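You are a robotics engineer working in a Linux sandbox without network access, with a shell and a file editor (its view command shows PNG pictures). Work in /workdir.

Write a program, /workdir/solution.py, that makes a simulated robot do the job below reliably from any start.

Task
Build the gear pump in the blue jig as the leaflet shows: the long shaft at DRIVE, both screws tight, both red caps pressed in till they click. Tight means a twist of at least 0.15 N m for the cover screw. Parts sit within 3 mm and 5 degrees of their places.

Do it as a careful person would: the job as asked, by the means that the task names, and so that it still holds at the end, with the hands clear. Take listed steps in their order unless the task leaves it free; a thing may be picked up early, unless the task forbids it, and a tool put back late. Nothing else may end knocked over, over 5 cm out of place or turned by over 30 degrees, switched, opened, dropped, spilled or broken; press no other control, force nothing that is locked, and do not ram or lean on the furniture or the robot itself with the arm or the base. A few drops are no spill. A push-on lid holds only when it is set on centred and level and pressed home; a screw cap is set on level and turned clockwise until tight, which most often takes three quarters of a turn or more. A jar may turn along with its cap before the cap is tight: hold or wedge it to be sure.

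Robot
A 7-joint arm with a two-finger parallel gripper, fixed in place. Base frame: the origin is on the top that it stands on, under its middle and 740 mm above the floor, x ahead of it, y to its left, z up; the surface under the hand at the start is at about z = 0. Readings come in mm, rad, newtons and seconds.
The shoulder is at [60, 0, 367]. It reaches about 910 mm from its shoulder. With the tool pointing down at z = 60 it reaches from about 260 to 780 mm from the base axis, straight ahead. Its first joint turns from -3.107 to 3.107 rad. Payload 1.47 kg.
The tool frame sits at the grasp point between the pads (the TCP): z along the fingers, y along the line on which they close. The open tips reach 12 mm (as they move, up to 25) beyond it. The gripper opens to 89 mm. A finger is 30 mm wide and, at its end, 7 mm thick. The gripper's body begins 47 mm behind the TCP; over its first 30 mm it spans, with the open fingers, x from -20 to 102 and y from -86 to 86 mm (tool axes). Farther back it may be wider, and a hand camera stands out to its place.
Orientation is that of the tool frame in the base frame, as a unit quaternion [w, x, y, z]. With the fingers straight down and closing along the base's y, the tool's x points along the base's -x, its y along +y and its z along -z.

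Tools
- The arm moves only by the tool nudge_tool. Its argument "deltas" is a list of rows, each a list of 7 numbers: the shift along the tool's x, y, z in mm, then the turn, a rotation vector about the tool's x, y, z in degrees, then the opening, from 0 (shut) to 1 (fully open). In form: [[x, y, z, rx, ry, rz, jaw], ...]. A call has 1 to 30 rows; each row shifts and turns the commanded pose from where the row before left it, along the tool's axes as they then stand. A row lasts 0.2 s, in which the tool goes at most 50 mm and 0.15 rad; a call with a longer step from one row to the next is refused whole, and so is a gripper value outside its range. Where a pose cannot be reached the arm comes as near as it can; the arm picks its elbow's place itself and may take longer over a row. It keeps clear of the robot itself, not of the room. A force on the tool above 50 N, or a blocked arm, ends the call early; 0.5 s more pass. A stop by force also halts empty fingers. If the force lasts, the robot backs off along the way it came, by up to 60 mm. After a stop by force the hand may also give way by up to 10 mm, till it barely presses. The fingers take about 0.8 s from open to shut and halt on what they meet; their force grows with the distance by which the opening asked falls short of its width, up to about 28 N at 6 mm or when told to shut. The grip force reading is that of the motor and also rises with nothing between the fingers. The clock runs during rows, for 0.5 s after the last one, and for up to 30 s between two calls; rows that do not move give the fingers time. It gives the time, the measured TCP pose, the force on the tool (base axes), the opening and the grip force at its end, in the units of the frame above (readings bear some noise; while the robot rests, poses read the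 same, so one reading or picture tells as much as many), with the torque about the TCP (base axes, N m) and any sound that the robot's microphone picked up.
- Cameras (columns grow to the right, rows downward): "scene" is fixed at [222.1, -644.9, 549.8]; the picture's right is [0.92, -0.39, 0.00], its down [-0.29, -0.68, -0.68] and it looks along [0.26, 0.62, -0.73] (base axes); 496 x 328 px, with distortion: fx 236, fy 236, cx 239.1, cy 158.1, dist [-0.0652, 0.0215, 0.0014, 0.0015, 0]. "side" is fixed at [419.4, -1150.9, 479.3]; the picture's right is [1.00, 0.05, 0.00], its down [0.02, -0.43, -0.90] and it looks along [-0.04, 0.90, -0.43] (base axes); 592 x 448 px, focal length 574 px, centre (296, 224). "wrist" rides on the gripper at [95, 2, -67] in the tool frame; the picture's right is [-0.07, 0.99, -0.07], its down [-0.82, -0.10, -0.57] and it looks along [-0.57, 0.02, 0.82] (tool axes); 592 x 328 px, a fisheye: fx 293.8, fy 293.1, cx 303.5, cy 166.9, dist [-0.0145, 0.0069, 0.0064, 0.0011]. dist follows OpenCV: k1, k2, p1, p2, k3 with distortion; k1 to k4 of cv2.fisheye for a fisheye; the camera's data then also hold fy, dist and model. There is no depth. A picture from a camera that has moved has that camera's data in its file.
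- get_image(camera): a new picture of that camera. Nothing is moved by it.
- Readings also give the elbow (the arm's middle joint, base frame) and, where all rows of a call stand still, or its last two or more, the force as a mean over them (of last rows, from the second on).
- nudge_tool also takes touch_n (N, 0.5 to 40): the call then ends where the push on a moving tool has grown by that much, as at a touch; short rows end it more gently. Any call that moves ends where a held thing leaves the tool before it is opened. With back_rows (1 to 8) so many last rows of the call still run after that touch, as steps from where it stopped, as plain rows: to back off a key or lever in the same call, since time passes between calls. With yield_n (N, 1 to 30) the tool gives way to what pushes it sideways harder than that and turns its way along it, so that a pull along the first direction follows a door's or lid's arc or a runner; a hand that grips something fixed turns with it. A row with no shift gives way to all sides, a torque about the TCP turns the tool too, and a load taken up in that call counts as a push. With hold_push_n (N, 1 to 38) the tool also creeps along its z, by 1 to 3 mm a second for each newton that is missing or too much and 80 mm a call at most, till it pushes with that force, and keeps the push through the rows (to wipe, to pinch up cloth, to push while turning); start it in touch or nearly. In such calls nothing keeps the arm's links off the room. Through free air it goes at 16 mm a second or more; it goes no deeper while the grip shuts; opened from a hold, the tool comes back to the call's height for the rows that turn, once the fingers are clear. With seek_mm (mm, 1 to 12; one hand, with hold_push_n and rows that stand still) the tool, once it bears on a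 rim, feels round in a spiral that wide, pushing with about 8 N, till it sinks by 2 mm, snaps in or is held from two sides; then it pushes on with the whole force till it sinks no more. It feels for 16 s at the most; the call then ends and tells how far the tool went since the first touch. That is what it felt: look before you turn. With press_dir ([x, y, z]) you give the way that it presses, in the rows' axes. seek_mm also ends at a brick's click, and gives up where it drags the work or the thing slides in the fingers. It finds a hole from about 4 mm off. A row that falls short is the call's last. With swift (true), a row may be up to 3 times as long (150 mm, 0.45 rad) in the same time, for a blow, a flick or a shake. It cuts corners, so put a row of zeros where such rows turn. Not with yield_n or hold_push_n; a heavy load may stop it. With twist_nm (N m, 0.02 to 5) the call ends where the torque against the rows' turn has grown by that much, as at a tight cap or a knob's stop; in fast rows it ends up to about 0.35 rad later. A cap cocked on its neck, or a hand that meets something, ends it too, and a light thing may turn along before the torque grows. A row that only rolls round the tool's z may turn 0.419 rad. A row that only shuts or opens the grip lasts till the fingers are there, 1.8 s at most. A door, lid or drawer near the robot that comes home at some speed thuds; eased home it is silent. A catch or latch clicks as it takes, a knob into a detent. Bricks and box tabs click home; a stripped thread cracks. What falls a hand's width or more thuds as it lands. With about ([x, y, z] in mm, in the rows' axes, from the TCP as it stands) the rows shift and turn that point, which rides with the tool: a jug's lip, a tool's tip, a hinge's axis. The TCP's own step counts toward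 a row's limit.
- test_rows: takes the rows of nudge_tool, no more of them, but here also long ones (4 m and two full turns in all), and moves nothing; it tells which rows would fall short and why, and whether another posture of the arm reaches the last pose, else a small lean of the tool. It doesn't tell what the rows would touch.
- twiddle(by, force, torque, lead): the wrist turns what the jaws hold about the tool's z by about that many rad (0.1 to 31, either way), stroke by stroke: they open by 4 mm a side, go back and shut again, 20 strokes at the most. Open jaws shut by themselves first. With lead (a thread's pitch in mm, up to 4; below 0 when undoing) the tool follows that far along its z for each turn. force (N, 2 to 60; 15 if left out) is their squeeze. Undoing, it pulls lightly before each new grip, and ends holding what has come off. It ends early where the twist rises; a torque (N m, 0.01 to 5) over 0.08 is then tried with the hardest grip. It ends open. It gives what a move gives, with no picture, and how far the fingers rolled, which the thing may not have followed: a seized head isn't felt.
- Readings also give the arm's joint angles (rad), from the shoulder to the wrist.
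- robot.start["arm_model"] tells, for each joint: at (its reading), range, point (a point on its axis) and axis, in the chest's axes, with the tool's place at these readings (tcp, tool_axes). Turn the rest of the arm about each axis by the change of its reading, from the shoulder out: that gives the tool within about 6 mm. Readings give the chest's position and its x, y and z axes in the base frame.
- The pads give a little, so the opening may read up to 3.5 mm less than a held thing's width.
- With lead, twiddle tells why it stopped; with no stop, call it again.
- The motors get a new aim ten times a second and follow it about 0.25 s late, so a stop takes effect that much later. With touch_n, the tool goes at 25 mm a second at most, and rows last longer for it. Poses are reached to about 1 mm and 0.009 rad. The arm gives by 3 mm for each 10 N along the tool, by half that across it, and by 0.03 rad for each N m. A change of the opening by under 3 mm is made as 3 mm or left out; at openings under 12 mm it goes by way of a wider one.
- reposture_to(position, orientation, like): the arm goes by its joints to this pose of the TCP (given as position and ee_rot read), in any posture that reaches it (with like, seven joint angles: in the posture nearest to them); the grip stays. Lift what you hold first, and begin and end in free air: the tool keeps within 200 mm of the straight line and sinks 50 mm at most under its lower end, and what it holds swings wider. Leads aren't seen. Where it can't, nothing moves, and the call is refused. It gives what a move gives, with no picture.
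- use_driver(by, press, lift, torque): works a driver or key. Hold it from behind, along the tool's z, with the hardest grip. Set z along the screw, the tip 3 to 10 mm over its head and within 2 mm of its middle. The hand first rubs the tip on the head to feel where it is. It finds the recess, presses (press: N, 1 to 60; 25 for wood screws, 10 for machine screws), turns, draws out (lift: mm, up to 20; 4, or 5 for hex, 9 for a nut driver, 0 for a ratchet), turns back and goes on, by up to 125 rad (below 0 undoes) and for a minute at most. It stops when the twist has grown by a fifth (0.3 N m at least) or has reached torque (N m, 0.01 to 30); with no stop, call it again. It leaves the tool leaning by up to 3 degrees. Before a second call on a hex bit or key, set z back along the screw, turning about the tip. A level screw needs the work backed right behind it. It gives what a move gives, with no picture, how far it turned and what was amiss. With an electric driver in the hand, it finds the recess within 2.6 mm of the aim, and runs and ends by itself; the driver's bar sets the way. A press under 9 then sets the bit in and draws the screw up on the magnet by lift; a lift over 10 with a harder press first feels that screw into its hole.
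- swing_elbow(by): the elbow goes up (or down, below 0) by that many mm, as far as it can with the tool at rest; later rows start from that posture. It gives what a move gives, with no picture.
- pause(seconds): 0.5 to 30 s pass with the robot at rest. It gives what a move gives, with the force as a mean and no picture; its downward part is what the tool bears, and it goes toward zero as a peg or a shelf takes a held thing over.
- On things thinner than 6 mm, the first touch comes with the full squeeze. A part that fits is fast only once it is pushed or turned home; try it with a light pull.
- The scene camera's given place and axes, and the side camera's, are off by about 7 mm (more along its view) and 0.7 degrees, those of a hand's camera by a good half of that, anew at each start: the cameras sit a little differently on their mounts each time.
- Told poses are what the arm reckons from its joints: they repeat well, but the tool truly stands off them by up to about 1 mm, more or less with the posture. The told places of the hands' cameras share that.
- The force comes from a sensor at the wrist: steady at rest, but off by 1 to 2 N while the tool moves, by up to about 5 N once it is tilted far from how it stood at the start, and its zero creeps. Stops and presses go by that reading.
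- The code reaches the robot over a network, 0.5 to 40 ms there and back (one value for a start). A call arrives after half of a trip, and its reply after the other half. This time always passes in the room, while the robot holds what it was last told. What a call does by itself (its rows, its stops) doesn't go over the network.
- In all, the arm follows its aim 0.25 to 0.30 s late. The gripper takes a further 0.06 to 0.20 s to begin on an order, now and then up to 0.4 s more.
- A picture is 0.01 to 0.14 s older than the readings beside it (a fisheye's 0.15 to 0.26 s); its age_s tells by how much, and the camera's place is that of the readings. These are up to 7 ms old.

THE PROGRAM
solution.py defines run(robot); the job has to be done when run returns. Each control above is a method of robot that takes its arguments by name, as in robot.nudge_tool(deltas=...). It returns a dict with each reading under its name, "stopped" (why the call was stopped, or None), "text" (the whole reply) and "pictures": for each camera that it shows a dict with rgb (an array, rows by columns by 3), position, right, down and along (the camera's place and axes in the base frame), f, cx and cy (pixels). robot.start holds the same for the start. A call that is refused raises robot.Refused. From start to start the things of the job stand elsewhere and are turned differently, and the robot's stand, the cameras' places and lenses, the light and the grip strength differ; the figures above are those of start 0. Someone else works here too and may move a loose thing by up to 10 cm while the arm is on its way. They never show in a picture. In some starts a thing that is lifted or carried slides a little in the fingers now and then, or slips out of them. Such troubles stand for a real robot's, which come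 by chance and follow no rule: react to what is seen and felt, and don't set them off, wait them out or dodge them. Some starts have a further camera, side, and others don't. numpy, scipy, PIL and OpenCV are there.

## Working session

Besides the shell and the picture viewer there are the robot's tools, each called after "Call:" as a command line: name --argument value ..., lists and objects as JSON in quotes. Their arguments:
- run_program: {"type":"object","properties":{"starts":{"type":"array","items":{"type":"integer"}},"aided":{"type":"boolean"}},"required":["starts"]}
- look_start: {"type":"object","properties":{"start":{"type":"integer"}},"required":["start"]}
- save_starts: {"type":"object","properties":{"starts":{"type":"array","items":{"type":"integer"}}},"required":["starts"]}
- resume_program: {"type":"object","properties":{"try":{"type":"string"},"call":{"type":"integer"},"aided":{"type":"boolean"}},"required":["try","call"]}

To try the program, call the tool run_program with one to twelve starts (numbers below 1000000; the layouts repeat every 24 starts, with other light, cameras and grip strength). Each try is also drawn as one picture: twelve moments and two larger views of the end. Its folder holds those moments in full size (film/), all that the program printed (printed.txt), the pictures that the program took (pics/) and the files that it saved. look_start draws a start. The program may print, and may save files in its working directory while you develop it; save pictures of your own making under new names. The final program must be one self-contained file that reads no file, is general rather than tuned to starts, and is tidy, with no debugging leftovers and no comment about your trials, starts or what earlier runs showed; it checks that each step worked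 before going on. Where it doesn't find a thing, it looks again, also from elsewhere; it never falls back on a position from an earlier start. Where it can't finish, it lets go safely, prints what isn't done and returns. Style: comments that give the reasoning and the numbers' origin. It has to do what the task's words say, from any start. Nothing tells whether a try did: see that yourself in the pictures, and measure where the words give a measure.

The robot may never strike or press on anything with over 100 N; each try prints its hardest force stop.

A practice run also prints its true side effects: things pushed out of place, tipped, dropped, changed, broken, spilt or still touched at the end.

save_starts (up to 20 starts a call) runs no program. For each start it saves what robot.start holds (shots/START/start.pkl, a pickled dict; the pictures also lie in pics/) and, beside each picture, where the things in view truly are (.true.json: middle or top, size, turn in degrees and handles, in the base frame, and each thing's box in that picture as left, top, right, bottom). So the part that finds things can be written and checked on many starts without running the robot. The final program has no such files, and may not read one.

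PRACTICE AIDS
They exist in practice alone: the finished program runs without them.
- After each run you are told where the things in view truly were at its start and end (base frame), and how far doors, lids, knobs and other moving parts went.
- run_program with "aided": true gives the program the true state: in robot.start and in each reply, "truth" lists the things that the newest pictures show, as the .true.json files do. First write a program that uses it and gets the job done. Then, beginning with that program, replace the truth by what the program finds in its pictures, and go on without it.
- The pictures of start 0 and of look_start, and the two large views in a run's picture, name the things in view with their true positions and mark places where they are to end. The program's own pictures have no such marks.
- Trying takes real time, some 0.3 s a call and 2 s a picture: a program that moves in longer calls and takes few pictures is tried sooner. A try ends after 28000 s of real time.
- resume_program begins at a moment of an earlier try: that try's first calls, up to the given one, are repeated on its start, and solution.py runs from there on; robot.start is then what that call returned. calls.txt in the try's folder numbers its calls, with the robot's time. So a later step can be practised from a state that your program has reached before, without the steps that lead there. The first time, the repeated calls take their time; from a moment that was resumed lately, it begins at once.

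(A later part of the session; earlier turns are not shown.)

View /workdir/runs/051_start75/film.png

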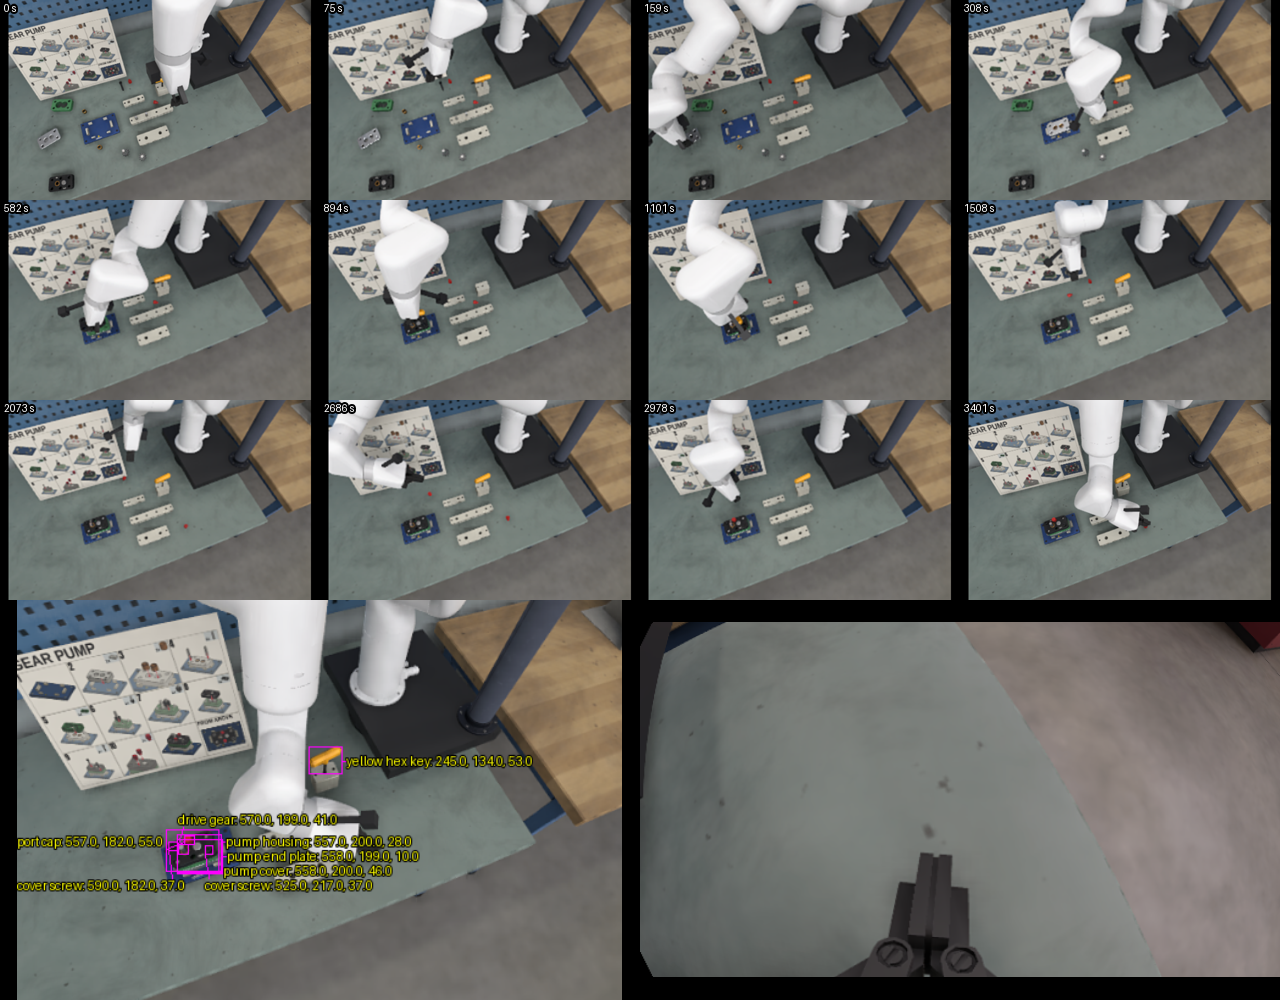

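```bash
cd /workdir && ls && wc -l src/*.py && cat src/10_job.py
```

```text
__pycache__
ba0.py
base0.py
bg
build.py
crop.py
dev
ds.py
e1.py
e2.py
e3.py
e4.py
e5.py
e6.py
e7.py
ed.py
ev
exp0.py
fitc.py
kin0.py
lg
main.py
mont.py
mount0.npy
par
pics
rl.py
runs
rv.py
shots
sim2d.py
solution.py
src
start0
t1.py
t10.py
t11.py
t12.py
t13.py
t14.py
t15.py
t16.py
t17.py
t18.py
t19.py
t2.py
t20.py
t21.py
t22.py
t23.py
t24.py
t25.py
t26.py
t27.py
t28.py
t29.py
t3.py
t30.py
t31.py
t32.py
t33.py
t34.py
t35.py
t36.py
t37.py
t38.py
t39.py
t4.py
t40.py
t41.py
t42.py
t43.py
t44.py
t45.py
t46.py
t47.py
t48.py
t49.py
t5.py
t50.py
t51.py
t52.py
t53.py
t54.py
t55.py
t56.py
t57.py
t58.py
t59.py
t6.py
t60.py
t61.py
t62.py
t63.py
t7.py
t8.py
t9.py
tools.py
tr.py
tv
v
zoom.py
   152 src/01_geometry.py
   199 src/02_parts.py
   384 src/03_robot.py
   266 src/04_camera.py
   184 src/05_search.py
   189 src/06_bench.py
   256 src/07_looking.py
   342 src/08_grips.py
   456 src/09_hand.py
   243 src/10_job.py
  2671 total
# ---------------------------------------------------------------------------------------------
# The job
# ---------------------------------------------------------------------------------------------
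# In the pump's frame, which is the end plate's (for the key, in the jig's):
#   seat    where the part's frame ends up      mouth   the height at which its underside can first catch
#   proud   how far above the seat it stands when it has merely dropped in
#   push    the most force while it is held     slack   how far short of its depth it may be let go
#   spot    where the fingertips press it home  tamp    and with what force
Step = namedtuple("Step", "kind seat mouth proud push slack spot tamp")

BODY_STEPS = (
    [Step(END_PLATE, (0, 0, 0), 10, 0, 8, 3, (0, 0, 18), 8)]
    + [Step(BUSH, (x, 0, 4), 18, 0, 14, 4.3, (x, 0, 18), 42) for x in (DRIVE_X, -DRIVE_X)]
    + [Step(DOWEL, (x, y, 4), 18, 0, 20, 9, (x, y, 46), 44) for x, y in Slab.DOWEL_HOLES]
    + [Step(HOUSING, (0, 0, 18), 46, 0, 12, 3, (0, 19, 36), 12),
       Step(DRIVE_GEAR, (DRIVE_X, 0, 6), 36, 0, 8, 3, (DRIVE_X, 0, 73.6), 10),
       Step(IDLER_GEAR, (-DRIVE_X, 0, 6), 36, 0, 3.5, 3, (-DRIVE_X, 0, 47.6), 10),
       Step(COVER, (0, 0, 36), 73.6, 0, 14, 3, (-DRIVE_X, 0, 36 + BOSS_TOP), 15)])
SCREW_STEPS = [Step(SCREW, (x, y, 12), 52, 5, 3, 8, (x, y, 60), 0) for x, y in Slab.SCREW_HOLES]
# The port on the leaflet's side comes first: the hand has to reach it across the other one.
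CAP_STEPS = [Step(CAP, (x, y, 44), 52, 1.3, 4, 1.5, (x, y, 64), 42) for x, y in PORTS[::-1]]
STEPS = BODY_STEPS + SCREW_STEPS + CAP_STEPS
KEY_BACK = Step(KEY, (310, 75, -6), 40, 0, 6, 12, None, 0)


class Job:
    def __init__(self, robot):
        self.arm = Arm(robot)
        self.eye = Eye(self.arm)
        self.hand = Hand(self.arm, self.eye)
        self.placed = {}        # the part that has been put in for a step
        self.clicked = set()
        self.done = set()

    @property
    def bench(self):
        return self.eye.bench

    def persist(self, action, what, attempts=3):
        """Each new attempt comes at the work from another side."""
        for _, self.arm.favour in zip(range(attempts), itertools.cycle((0, 0, 50, -50, 100, -100))):
            try:
                return action()
            except Setback as trouble:
                print(f"{what}: {trouble}")
        raise CannotFinish(f"{what}: no success in {attempts} attempts")

    def build(self):
        self.persist(self.eye.set_up, "finding the jig and the parts")
        for step in STEPS:
            self.persist(lambda: self.fit(step), step.kind.name, 20)
            if step is SCREW_STEPS[-1]:
                self.persist(self.tighten_screws, "tightening the screws", 14)
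                self.persist(self.put_key_back, KEY.name, 6)

    def fit(self, step):
        """Gets a part into that step's seat. Returns how far it stands proud."""
        self.clear_hand()
        for _ in range(6):
            if step in self.placed:
                return self.secure(step)
            self.advance(self.eye.find(step.kind), step)
        raise Setback("it was moved again and again without coming to lie well")

    def advance(self, part, step):
        """One move that brings the part into its seat, or to where it is easier to take."""
        move = self.choose_move(part, step)
        if not move:
            return self.make_room(part)
        self.hand.take(part, move)
        if not move.step:
            return self.hand.lay_down()
        seat = self.hand.insert()
        if move.step is step and step is not KEY_BACK:
            part.seat, self.placed[step] = seat, part

    def make_room(self, part):
        """For a part that the fingers cannot get round: a close neighbour is laid elsewhere, or else the part is shoved."""
        for other in self.eye.loose_parts():
            if other is not part and other.seen and other.seen.floor == -np.inf and other.is_near(part.where):
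                goals = self.resting_goals(other.kind, other.seen.pose)
                move = Planner(self.arm, self.bench.room(other)).move(other.seen, goals)
                if move:
                    self.hand.take(other, move)
                    return self.hand.lay_down()
        self.hand.rake(part, *Planner(self.arm, self.bench.room(part)).rake(part.seen, self.bench.top))

    def clear_hand(self):
        """After a setback: puts down what is still held, or notes where it was lost."""
        part, move = self.hand.part, self.hand.move
        if part and not len(self.arm.load):
            part.where, self.hand.part = np.r_[self.arm.pose[:2, 3], self.bench.jig[2, 3]], None
        elif part and self.hand.driver:
            self.hand.stow_key()
        elif part:
            goals = self.resting_goals(part.kind, move.pose)
            placing = Planner(self.arm, self.bench.room()).placing(move.grip, move.width, goals)
            if not placing:
                raise Setback("there is nowhere to put the part down")
            self.hand.move = move._replace(goal=placing[0])
            self.hand.lay_down()

    def choose_move(self, part, step):
        """Straight into the pump if any grip allows it; else stood up, or laid where there is more room."""
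        kind, pose = part.kind, part.seen.pose
        choices = [self.seat_goals(step)]
        planner = Planner(self.arm, self.bench.room(part))
        if tilt_of(pose) > 20 and step is CAP_STEPS[0]:
            # Level fingers may not get past the drive shaft. Stood in the other port, the cap can be taken from above.
            choices.append(self.seat_goals(CAP_STEPS[1]))
        if tilt_of(pose) > 20 and kind not in (SCREW, KEY):
            # The squat bush settles onto its end from up to 52 degrees.
            tilts = (15, -15, 32, -32) if kind is BUSH else (0,)
            choices += [self.resting_goals(kind, spin("y", tilt)) for tilt in tilts]
        if tilt_of(pose) > 160:
            choices += [self.resting_goals(kind, spin("y", tilt)) for tilt in ((120, -120) if kind is CAP else (90, -90))]
        choices.append(self.resting_goals(kind, pose))
        return next(filter(None, (planner.move(part.seen, goals) for goals in choices)), None)

    def seat_goals(self, step):
        kind = step.kind
        yaws = np.arange(0, 360, kind.period if isinstance(kind, Slab) or kind is IDLER_GEAR else 10.0)
        if kind is IDLER_GEAR:
            # A tooth of one gear faces a gap of the other, and they turn opposite ways.
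            drive = next(part for part in self.bench.parts if part.kind is DRIVE_GEAR)
            yaws = yaws + Gear.period / 2 - heading_of(drive.seat)
        costs = np.zeros(len(yaws))
        if kind is KEY:
            # Its handle goes back along the holder, as it was.
            costs = np.abs(wrap(yaws - 90, 180)) / 4 + np.abs(wrap(yaws - 90)) / 30
        poses = self.bench.frame_of(kind) @ raised(shift(*step.seat), step.proud) @ spin("z", yaws)
        # It has to be in far enough to stand by itself.
        short = {BUSH: 8.6, DOWEL: 4, IDLER_GEAR: 3, SCREW: 20, CAP: 2.5, KEY: 10}.get(kind, 0)
        return Goals(poses, costs, short, step)

    def resting_goals(self, kind, pose):
        """Poses at free places on the bench: a slab flat, any other part tilted like this pose."""
        room, shoulder = self.bench.room(), self.arm.chain.shoulder
        rest = rigid((0, 0, 0), np.eye(3) if isinstance(kind, Slab) else pose[:3, :3]) @ shift(0, 0, -kind.length / 2)
        rest = raised(rest, -place(rest, kind.skin)[:, 2].min())
        spots = list(Planner(self.arm, room).free_spots(self.bench.top))
        poses = np.concatenate([shift(*spot) @ spin("z", np.arange(0, 360, 15)) @ rest for spot in spots])
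        # A lying part is handiest with its top pointing away from the shoulder, the cover turned as in the pump.
        inward = (poses[:, :2, 2] * unit((shoulder - point(poses))[:, :2])).sum(1)
        askew = np.abs(wrap(heading_of(poses) - heading_of(self.bench.pump))) * (kind is COVER)
        costs = np.repeat(np.arange(len(spots)), 24) / 2 + 2 * inward + np.maximum(0, askew - 90) / 30
        clear = room.headroom(place(poses, kind.skin), 12) > -1
        return Goals(poses[clear], costs[clear], 0.5, None)

    def secure(self, step):
        """Presses the part home and makes sure that it is there. A screw only has to stand in its hole."""
        part = self.placed[step]
        proud = self.tamp(step)
        shows = self.eye.inspect(part)
        there = -2.5 < proud < step.mouth - step.seat[2] - 1
        high = proud > 1.8 + step.proud * (step.kind is SCREW)
        # A cocked part mostly slips home at a second pressing. If not, it is taken out again.
        part.pressed = there and high and not part.pressed
        if not part.pressed and ((high and self.hand.take_back(part)) or not (there and shows)):
            part.seat, part.where = None, point(self.bench.pump, *step.spot)
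            del self.placed[step]
            raise Setback(f"it is not in its seat (felt {proud:+.1f} mm off its height)")
        if high:
            raise Setback(f"it stands {proud:.1f} mm proud")
        if step.kind is CAP and step not in self.clicked and proud > 0.5:
            raise Setback("it has not clicked")
        if step.kind is not SCREW:
            self.done.add(step)
        return proud

    def tamp(self, step):
        """Presses on the part with the shut fingertips. Returns how far it then stands above its seat."""
        arm, bench = self.arm, self.bench
        tool = Planner(arm, bench.room(self.placed[step])).touch(point(bench.pump, *step.spot))
        above = self.hand.hover(tool, 0, 30 if step.kind is SCREW else 20)
        arm.sounds = ""
        touched = arm.feel(raised(tool, -4), step=3)
        lowest = arm.height
        if touched and step.kind is CAP:
            lowest = arm.press(step.tamp, tool[2, 3] - 2, arm.heard_click)
            if arm.heard_click():
                self.clicked.add(step)
        elif touched and step.tamp:
            lowest = arm.press(step.tamp, tool[2, 3] + 0.2)
        arm.move(above)
        return lowest - tool[2, 3]

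    def tighten_screws(self):
        steps = [step for step in SCREW_STEPS if step not in self.done]
        heights = [self.fit(step) for step in steps]
        heads = [point(self.bench.pump, *step.spot) + [0, 0, height] for step, height in zip(steps, heights)]
        self.put_key_back()
        key = self.bench.key
        # Along its handle the key keeps the lean that it has in its holder; across, the jaws right it.
        hole = self.bench.jig @ shift(*KEY_BACK.seat)
        upright = hole @ spin("z", heading_of(inverse(hole) @ key.seen.pose))
        pivot = (KEY_BACK.mouth - KEY_BACK.seat[2]) / 2
        lean = np.degrees((inverse(upright) @ key.seen.pose)[1, 3] / (Key.HANDLE - pivot))
        key.seen.pose = upright @ shift(0, 0, pivot) @ spin("x", -lean) @ shift(0, 0, -pivot)
        move = Planner(self.arm, self.bench.room(key)).move(key.seen, self.seat_goals(KEY_BACK))
        if not move:
            raise Setback("the hand cannot get at the key")
        self.hand.take(key, move._replace(opening=40))
        for step, head in zip(steps, heads):
            self.hand.drive(head)
            self.done.add(step)
        self.hand.stow_key()
        # A screw that binds on its way down would feel tight, too.
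        for step in steps:
            if self.tamp(step) > 1.5:
                self.done.remove(step)
                raise Setback("a screw's head is not down on the cover")

    def put_key_back(self):
        """Sees to it that the key stands in its holder."""
        self.clear_hand()
        for _ in range(4):
            key = self.eye.find(KEY)
            if key.seen.floor > -np.inf:
                return
            self.advance(key, KEY_BACK)
        raise Setback("the key does not go back into its holder")

    def retire(self):
        """Leaves the hand empty, open and well above the bench."""
        try:
            self.persist(self.clear_hand, "putting the part down", 2)
        except CannotFinish:
            self.arm.feel(raised(self.arm.pose, -self.arm.height), step=5)
            self.hand.let_go()
        self.arm.move(raised(self.arm.pose, max(10, 200 - self.arm.height)))
        self.arm.jaws(60)


def run(robot):
    job = Job(robot)
    try:
        job.build()
        print("The pump is built.")
    except CannotFinish as trouble:
        left = [step.kind.name for step in STEPS if step not in job.done]
        print(f"Stopped: {trouble}. Not done: {', '.join(left)}.")
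    job.retire()
```

```bash
cd /workdir && cat src/09_hand.py
```

```text
# ---------------------------------------------------------------------------------------------
# Handling one part
# ---------------------------------------------------------------------------------------------

def pecks(kind):
    """Where else to try when a part does not go in: along the pads, across them, and a turn.

    Chamfers take up about 1 mm. Only along the pads can a part have slid far.
    """
    def along(*distances):
        return [(side * x, 0, 0) for x in distances for side in (1, -1)]

    near = [(x, y, 0) for x, y, _ in circle(0, 0, 0, 1.2, 6)[[0, 3, 1, 4, 2, 5]]]
    far = [(x, y, 0) for x, y, _ in circle(0, 0, 0, 2.4, 8)[[0, 4, 2, 6, 1, 5, 3, 7]]]
    if kind is IDLER_GEAR:
        return [(0, 0, Gear.period / 2)] + near + [(0, 0, Gear.period / 4), (0, 0, -Gear.period / 4)] + along(2.4)
    return near + [(0, 0, 1.8), (0, 0, -1.8)] * isinstance(kind, Slab) + far + along(3.8)


class Hand:
    """Takes a part, and puts it into a hole or down again."""

    def __init__(self, arm, eye):
        self.arm, self.eye = arm, eye
        self.part, self.move = None, None
        self.driver = None      # while the key is held by its handle

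    def hover(self, tool, opening, least):
        """Goes to above the tool's pose, to where nothing is near but at least by so much."""
        arm, room = self.arm, self.eye.bench.room(self.part)
        above = raised(tool, max(least, Arm.MARGIN - arm.headroom(room, tool, opening)))
        arm.travel(room, above, 0 if self.part else opening, like=arm.posture_for(room, tool, Arm.LIFT))
        return above

    def way_out(self, tool, opening, others=np.zeros((0, 3))):
        """A lift and a level shift, mostly none, that bring the hand and the other points out from under the stand's plate."""
        room, stand, hand = self.eye.bench.room(), HeightMap(-100, STAND), self.arm.outline(tool, opening)
        points = np.vstack([hand, others])
        points = points[points[:, 2] < STAND_PLATE[0, 2]]
        if not len(points) or stand.headroom(points, 3) > 0:
            return 25, np.eye(4)

        def clearance(way):
            poses = raised(between(np.eye(4), way[1], 20), way[0])
            return min(0, room.above(place(poses, hand), 1.6, OVERHANG - 4).min())

        asides = [shift(*end) for distance in range(10, 160, 10) for end in circle(0, 0, 0, distance, 24)]
        return max(((lift, aside) for aside in asides if stand.headroom(place(aside, points), 1.5 * Arm.MARGIN) > 0
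                    for lift in (25, 6)), key=clearance)

    def approach(self, tool, opening, lift, aside):
        """Brings the empty hand to just above the pose, along the way out."""
        above = self.hover(aside @ tool, opening, 25)
        if point(aside).any():
            above = raised(tool, lift)
            self.arm.move(aside @ above, above, step=10)
        self.arm.settle(above)

    def withdraw(self, tool, lift, aside):
        lifted = raised(self.arm.pose, max(0, tool[2, 3] + lift - self.arm.height))
        self.arm.move(lifted, aside @ lifted, step=7)

    def take(self, part, move):
        tool = move.pose @ move.grip
        depth = part.seen.floor - move.pose[2, 3]       # in its hole, if it stands in one
        lift, aside = self.way_out(tool, move.opening, place(move.pose, part.kind.skin))
        self.approach(tool, move.opening, lift, aside)
        try:
            if depth < 0:
                self.check_still_there(part)
            grip = self.grasp(part, move)
            self.part, part.seen = part, None
            self.driver = Driver(self.arm, grip) if part.kind is KEY and depth > 0 else None
            self.hold(move._replace(grip=grip))
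        finally:
            self.withdraw(tool, max(lift, depth + 8), aside)

    def take_back(self, part):
        """Draws a part out of the pump again, with the hand as it was when it let go. Tells whether it came."""
        arm, move = self.arm, part.release
        tool = move.pose @ move.grip
        self.approach(tool, move.opening, 25, np.eye(4))
        idle = arm.steady_force()
        try:
            self.grasp(part, move)
            arm.move(raised(tool, 5), step=1.5)
            # Bushes and dowels weigh next to nothing, the end plate 2 N and the housing 4. More is the pump coming along.
            if (idle - arm.steady_force())[2] > (1.2 if part.kind in (BUSH, DOWEL) else 5.2):
                arm.move(tool, step=1.5)
                arm.jaws(move.opening)
                raise Setback("it is stuck")
            self.part, self.driver = part, None
            self.hold(move)
        except Setback as trouble:
            print(f"taking the {part.kind.name} back: {trouble}")
        self.withdraw(tool, max(25, move.step.mouth - move.step.seat[2] + 8), np.eye(4))
        return self.part is part

    def grasp(self, part, move):
        """Lowers the open fingers round the part and shuts them. Returns the grip as it has come out."""
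        arm, bench, tool = self.arm, self.eye.bench, move.pose @ move.grip
        if abs(tool[2, 1]) > 0.1:       # a hand that is tipped sideways comes down aslant, in the plane of its pads
            arm.move(arm.pose @ shift(0, point(inverse(arm.pose) @ tool)[1], 0))
        # Where the tips must all but touch the bench top, they feel for it first.
        gap = place(tool, finger_points(move.opening))[:, 2].min() - bench.top[2, 3]
        if gap < 2.5:
            touched = arm.feel(raised(tool, -gap - 2.5), step=4)
            blocked = arm.height > tool[2, 3] - gap + 2
            if not blocked:
                arm.move(raised(arm.pose, gap if touched else gap + 1))
        else:
            blocked = arm.feel(tool, step=5) and arm.height > tool[2, 3] + 1.5
        if blocked:
            arm.snags.append(tool)
            raise Setback("the fingers met something on their way down")
        grip = inverse(raised(move.pose, (arm.height - tool[2, 3]) * (gap < 2.5))) @ arm.pose
        arm.jaws(0)
        width = arm.width
        if not move.width - 3.5 < width < move.width + 1.5:     # the pads give by up to 3.5 mm
            arm.jaws(move.opening)
            arm.snags.append(tool)
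            if width < 1 and part.seen:
                bench.misses.append(part.seen)
            raise Setback(f"the jaws shut to {width:.1f} mm instead of {move.width:.1f}")
        return grip

    def rake(self, part, start, stop):
        """Shoves the part along the bench with the shut fingers."""
        arm = self.arm
        way_out = self.way_out(start, 0)
        self.approach(start, 0, *way_out)
        arm.snags.append(start)     # should the part stay where it is, the next stroke will be another
        arm.feel(raised(start, -3.5), step=4)
        if arm.height - start[2, 3] > max(1, part.seen.middle[2] - part.seen.spot[2, 3] - 3):     # it would pass over the part
            self.withdraw(start, *way_out)
            raise Setback("the fingers met something on their way down")
        arm.move(raised(arm.pose, 1.5))
        arm.feel(raised(stop, arm.height - stop[2, 3]), step=4, force=6)
        part.seen, part.where = None, part.where + 0.7 * (point(stop) - point(start))
        self.withdraw(arm.pose, *self.way_out(arm.pose, 0))

    def hold(self, move):
        self.move = move
        self.arm.load = place(inverse(move.grip), self.part.kind.skin)

    def check_still_there(self, part):
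        """A last look from just above the grip. It is a poor angle, so it is not heeded twice in a row."""
        view, seen = self.eye.picture(), part.seen
        hidden = self.eye.bench.room(part).hides(seen.middle + circle(0, 0, 0, 4, 6), view.eye).any()
        again = seen.again([view.tinted(part.kind.material)])
        gone = again.quality < 0.25 or np.linalg.norm(again.middle - seen.middle) > 3
        part.doubted = gone and not part.doubted and not hidden
        if part.doubted:
            raise Setback("it does not seem to be where it was")

    def check_grip(self, view):
        """Follows the part if it has sunk in the fingers.

        One picture tells its height less well than the way it was taken does, so only a clearly
        better fit counts, and only beyond the 2.5 mm by which the picture may misjudge it.
        """
        kind, tool = self.part.kind, self.arm.pose
        view, pose = view.tinted(kind.material), tool @ inverse(self.move.grip)
        eye = point(inverse(pose), *view.eye)
        edges = kind.edges(eye, held=True)
        sunk, aside = combinations(np.arange(-1, 16, 0.5), np.arange(-1.5, 2, 0.5))
        pixels, normals = view.trace(shift(*tool[:2, 1, None] * aside, -sunk) @ pose, edges)
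        lengths = apparent_lengths(edges, eye) * view.shows(pixels)
        scores = (lengths * view.support(pixels, normals)).sum(1) / (lengths.sum(1) + 5)
        if scores.max() > scores[sunk <= 2.5].max() + 0.2:
            self.hold(self.move._replace(grip=inverse(raised(pose, -sunk[scores.argmax()])) @ tool))

    def insert(self):
        """Brings the part over its seat, lowers it in by touch and lets go. Returns its pose in the pump."""
        arm, bench, step = self.arm, self.eye.bench, self.move.step
        seat = inverse(bench.frame_of(step.kind)) @ self.move.goal
        depth = step.mouth - seat[2, 3]
        self.hover(self.move.goal @ self.move.grip, self.move.width, depth + 10)
        view = self.eye.picture()
        self.check_grip(view)
        if not isinstance(step.kind, (Slab, Key)):
            for points in step.kind.obstacles(arm.pose @ inverse(self.move.grip)):
                view.cover(points, 3)
            bench.find_pump([view])
        self.lower(raised(bench.frame_of(step.kind) @ seat, self.move.short), depth - self.move.short, step)
        self.let_go()
        return raised(seat, -step.proud)

    def lower(self, goal, depth, step):
        """Lowers the part by that depth to the goal. Wherever it hangs, it is tried a little to the side."""
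        arm, grip = self.arm, self.move.grip
        floor, pads = (goal @ grip)[2, 3], spin("z", heading_of(goal @ grip))
        above = raised(goal @ grip, depth + 3)
        arm.move(raised(above, max(0, arm.height - above[2, 3])), step=15)
        if not arm.feel(above, step=5):
            arm.settle(above)
        aim, least, tries = goal, np.inf, None
        while True:
            # A stop comes 0.25 s late. Where the part may catch it creeps, or it would be knocked askew in the fingers.
            end, force = -1.0 if self.move.short == 0 else 0, min(step.push, 4)
            if not arm.feel(raised(aim @ grip, max(end, arm.height - floor - 6)), step=1, force=force):
                arm.feel(raised(aim @ grip, end), step=3, force=force)
            left = arm.press(step.push, floor + 0.5) - floor
            if np.linalg.norm((point(arm.pose) - point(aim @ grip))[:2]) > (2.8 if step.kind is BUSH else 4):
                arm.move(raised(arm.pose, depth - left + 8), step=7)
                raise Setback("it has keeled over between the fingers")
            if left < step.slack:
                return
            if left < least - 3:        # it got past one catch; the search begins anew at the next
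                goal, least, tries = aim, left, iter(pecks(step.kind))
            x, y, turn = next(tries, (None,) * 3)
            if x is None:
                arm.move(raised(arm.pose, depth - left + 8), step=7)
                raise Setback(f"it hangs {left:.1f} mm above its seat")
            aim = shift(*point(pads, x, y)) @ goal @ spin("z", turn)
            arm.move(raised(arm.pose, 2.5), raised(aim @ grip, arm.height - floor + 2.5))

    def lay_down(self):
        """Sets the part on the bench by touch and lets go. It may have slid by a pad's length either way."""
        tool = self.move.goal @ self.move.grip
        self.hover(tool, self.move.width, 20)
        self.arm.move(raised(tool, 20), step=15)
        self.arm.feel(raised(tool, -25), step=2, force=2.5)
        self.let_go()

    def let_go(self):
        arm, part, move = self.arm, self.part, self.move
        part.release = move._replace(pose=arm.pose @ inverse(move.grip), opening=move.width + RELEASE)
        part.where = point(part.release.pose, z=part.kind.length / 2)
        arm.jaws(move.width + RELEASE * (3 if part.kind is KEY else 1))     # the key will lean
        self.part = None
        arm.move(raised(arm.pose, 45), step=12)

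    def drive(self, head):
        """Tightens the screw whose head's top is at that point, with the key that is held."""
        pump, move = self.eye.bench.pump, self.move
        first, angle = Planner(self.arm, self.eye.bench.room(self.part)).stroke(head, move.grip, move.width)
        self.hover(shift(*head) @ spin("z", first) @ move.grip, move.width, 20 - self.driver.tip[2])
        self.driver.aim(head, pump @ spin("z", 180 * (point(inverse(pump), *head)[0] < 0)) @ shift(46, 0, 52), angle)
        self.driver.tighten()

    def stow_key(self):
        move = self.move
        self.hover(move.goal @ move.grip, move.width, 66 - self.driver.tip[2])
        self.driver.aim(point(self.eye.bench.jig, 310, 75, 40), self.eye.bench.jig @ shift(282, 63, 40) @ spin("z", 180), 0)
        self.driver.stow(46)
        self.let_go()


class Driver:
    """Works with the key, which is held by its handle.

    use_driver needs the key in line with the fingers, but the holder is mostly out of an upright
    hand's reach. So the hand swings round the key instead. The key may sink and swing between the
    pads, and its handle hides its tip from the camera, so where the tip is has to be felt.
    """
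    LEAD = 1.25         # M8
    SOCKET = 4.7        # its depth, as felt with the key
    PRESS = 4
    TIGHT = 0.3         # N m: twice what the task asks, and half of what pries the jaws open
    CLEAR = 9           # the tip's height over a hole between two tries

    def __init__(self, arm, grip):
        self.arm, self.grip = arm, grip
        self.tip = np.zeros(3)      # where the key's tip really is, in the frame that the key had when it was taken

    def aim(self, mouth, edge, angle):
        """Begins work on a hole, with the key above it.

        The edge is a frame on the rim of a flat top nearby, its x pointing out; the angle is a stroke's.
        """
        self.mouth, self.edge, self.angle = mouth.copy(), edge, angle
        self.first = self.yaw = heading_of(self.key)
        self.tare()
        self.guess = np.zeros(3)    # how far aside the next try goes
        self.misses = 0
        self.felt = []              # the key's frames while its tip sat in the socket

    def tare(self):
        """Notes what the wrist reads in free air; its zero is off by up to 0.1 N m."""
        self.idle_force, self.idle_torque = self.arm.force, self.arm.torque

    @property
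    def key(self):
        return self.arm.pose @ inverse(self.grip)

    @property
    def depth(self):
        return self.mouth[2] - point(self.key, *self.tip)[2]

    @property
    def engaged(self):
        return abs(self.depth - self.SOCKET) < 2.2

    @property
    def twist(self):
        """The torque about the screw's axis."""
        arm = self.arm
        return (arm.torque - self.idle_torque + np.cross(point(arm.pose) - self.mouth, arm.force) / 1000)[2]

    def tool(self, yaw, lift):
        return raised(shift(*self.mouth), lift) @ spin("z", yaw) @ shift(*-self.tip - self.guess) @ self.grip

    def tighten(self):
        """Strokes, a sixth of a turn at a time, till the screw is tight. It takes about four turns."""
        sixths = 0
        while sixths < 40:
            # The handle starts 16 mm above the pads' end, and 13 mm at the tip is a lean of 7 degrees.
            if self.tip[2] < -8 or abs(self.tip[1]) > 13:
                raise Setback("the key has slid in the fingers and is taken anew")
            self.set_down()
            for count in range(self.angle // 60):
                # Within a sixth of a turn the flats line up and the tip drops in, if it is over the socket.
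                stopped = self.turn(60, twist_nm=self.TIGHT / 2)
                if self.engaged:
                    sixths += 1
                    self.learn()
                    if stopped or self.twist > self.TIGHT / 2:
                        if self.pull_tight():
                            return self.lift_off()
                        break
                elif count or not 0.8 < self.depth < self.SOCKET:       # a tip that has just caught gets one more sixth
                    break
            depth, engaged = self.depth, self.engaged
            self.lift_off()
            if not engaged:
                self.search(depth)
        raise Setback("the screw does not come tight")

    def stow(self, depth):
        """Puts the key into a plain hole of that depth."""
        arm = self.arm
        while True:
            self.set_down()
            if self.depth > 5:
                # With the handle brought over the hole, the key swings back upright about its tip.
                self.tip[1] = 0
                arm.move(self.tool(self.yaw, -self.depth), step=3)
                arm.feel(self.tool(self.yaw, -depth - 1), step=4, force=4)
                arm.press(8, self.tool(self.yaw, 3 - depth)[2, 3])
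            reached = self.depth
            if reached > depth / 2:
                return
            self.rise()
            self.search(reached)

    def search(self, depth):
        """The tip got only to that depth. Chooses where to try next; a tip that was not on the rim is felt anew."""
        self.felt.clear()
        self.misses += 1
        if self.misses > 16:
            raise Setback("the key does not find its hole")
        if self.misses % 8 == 1 or not -1.2 < depth < self.SOCKET:
            self.guess, self.guesses = np.zeros(3), itertools.cycle(pecks(KEY)[self.misses // 8 * 6:])
            self.feel_tip()
        else:
            along, across, _ = next(self.guesses)
            self.guess = np.array([across, along, 0])

    def feel_tip(self):
        """Touches the flat top with the tip, and then its flank. That tells how far the key has sunk and swung."""
        def tool(out, up):
            return shift(*point(self.edge, out, 0, up) - self.mouth) @ self.tool(self.yaw, 0)

        def tip():
            return point(inverse(self.edge) @ self.key, *self.tip)

        arm, middle = self.arm, self.first - self.angle / 2
        arm.move(raised(arm.pose, 14))      # it may have sunk by that much
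        self.swing(middle + wrap(heading_of(self.edge) + 90 - middle, 180))
        high = tip()[2]
        arm.move(tool(-12, high), step=15)
        if not arm.feel(tool(-12, min(0, self.tip[2]) - 5), step=3):
            raise Setback("the key's tip was not felt")
        self.tip[2] -= tip()[2]
        arm.move(tool(-12, 8), tool(18, 8), step=15)
        arm.feel(tool(18, -3.5), step=3)
        # A sideways 3 N would swing the key, so the force is read at rest, where it is steady to 0.3 N.
        forces = []
        for out in np.arange(17, -12, -2):
            arm.run(arm.line(arm.pose, tool(out, -3.5), 4) + 3 * [arm.row()])
            forces.append(arm.force @ self.edge[:3, 0])
            if forces[-1] > np.median(forces[:3]) + 0.9:
                self.tip[1] += (KEY.sections[0, 2] - tip()[0]) * (self.edge[:3, 0] @ self.key[:3, 1])
                break
        arm.move(tool(8, -3.5), tool(8, high), step=8)

    def swing(self, yaw):
        """Swings round above the hole."""
        arm = self.arm
        poses = self.tool(np.linspace(self.yaw, yaw, int(abs(yaw - self.yaw) / 8) + 2), max(self.CLEAR, -self.depth))
        if arm.run(arm.line(arm.pose, poses[0], 10) + arm.rows_through(poses) + [arm.row()]):
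            raise Setback(f"the hand was stopped with the key ({arm.stopped})")
        self.yaw = yaw

    def set_down(self):
        """Goes back to the stroke's start, and lowers the tip till it bears."""
        arm, above = self.arm, self.tool(self.first, self.CLEAR)
        self.swing(self.first)
        if self.depth > -self.CLEAR - 2 or not arm.feel(above, step=5):
            arm.settle(above)
            self.tare()
            arm.feel(self.tool(self.yaw, -2 * self.SOCKET))

    def turn(self, angle, **options):
        """Turns clockwise. On the way it gives in to side forces and makes up the push along the screw."""
        arm = self.arm
        count = int(np.ceil(abs(angle) / 6))
        share = np.linspace(0, 1, count + 1)
        # The hand's tilt under load about doubles the sideways give at the key's tip.
        relief = arm.give((arm.force - [0, 0, self.PRESS]) * [1.5, 1.5, 1])[0]
        offsets = np.minimum(1, share * count / 2)[:, None] * relief if count > 1 else share[:, None] * relief
        poses = shift(*offsets.T) @ self.tool(self.yaw - share * angle, -share * angle / 360 * self.LEAD)
        stopped = arm.run(arm.rows_through(poses) + [arm.row()], **options)
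        turned = wrap(self.yaw - heading_of(self.key))
        self.yaw -= turned
        if self.engaged:
            self.mouth[2] -= turned / 360 * self.LEAD
        return stopped

    def learn(self):
        """The tip stays in the socket as the hand swings round, which tells where each of them is."""
        self.tip, self.guess, self.misses = self.tip + self.guess, np.zeros(3), 0
        self.felt.append(self.key)
        rows = [np.c_[key[:2, :2], -np.eye(2), -key[:2, 3]] for key in self.felt]
        rows = np.vstack(rows + [0.3 * np.c_[np.eye(4), np.r_[self.tip[:2], self.mouth[:2]]]])      # in doubt both stay
        tip, mouth = np.linalg.lstsq(rows[:, :4], rows[:, 4], rcond=None)[0].reshape(2, 2)
        self.edge = shift(*mouth - self.mouth[:2], 0) @ self.edge
        self.tip[:2], self.mouth[:2] = tip, mouth

    def pull_tight(self):
        """Steps of about 0.08 N m till the twist is enough. A stop by twist would slacken it unread."""
        for _ in range(7):
            if self.twist > self.TIGHT:
                break
            self.turn(6)
        return self.twist > self.TIGHT

    def lift_off(self):
        """Takes the twist off the key and draws it out.

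        A key that still binds would lift the pump, so the first pull is no longer than the arm gives.
        """
        arm = self.arm
        for _ in range(20):
            if self.twist < self.TIGHT / 5:
                arm.move(raised(arm.pose, 7), step=4)
                if arm.force[2] > self.idle_force[2] - 4:
                    break
            self.turn(-2)
        self.rise()

    def rise(self):
        self.arm.move(raised(self.arm.pose, max(4, self.depth + self.CLEAR)), step=6)
```

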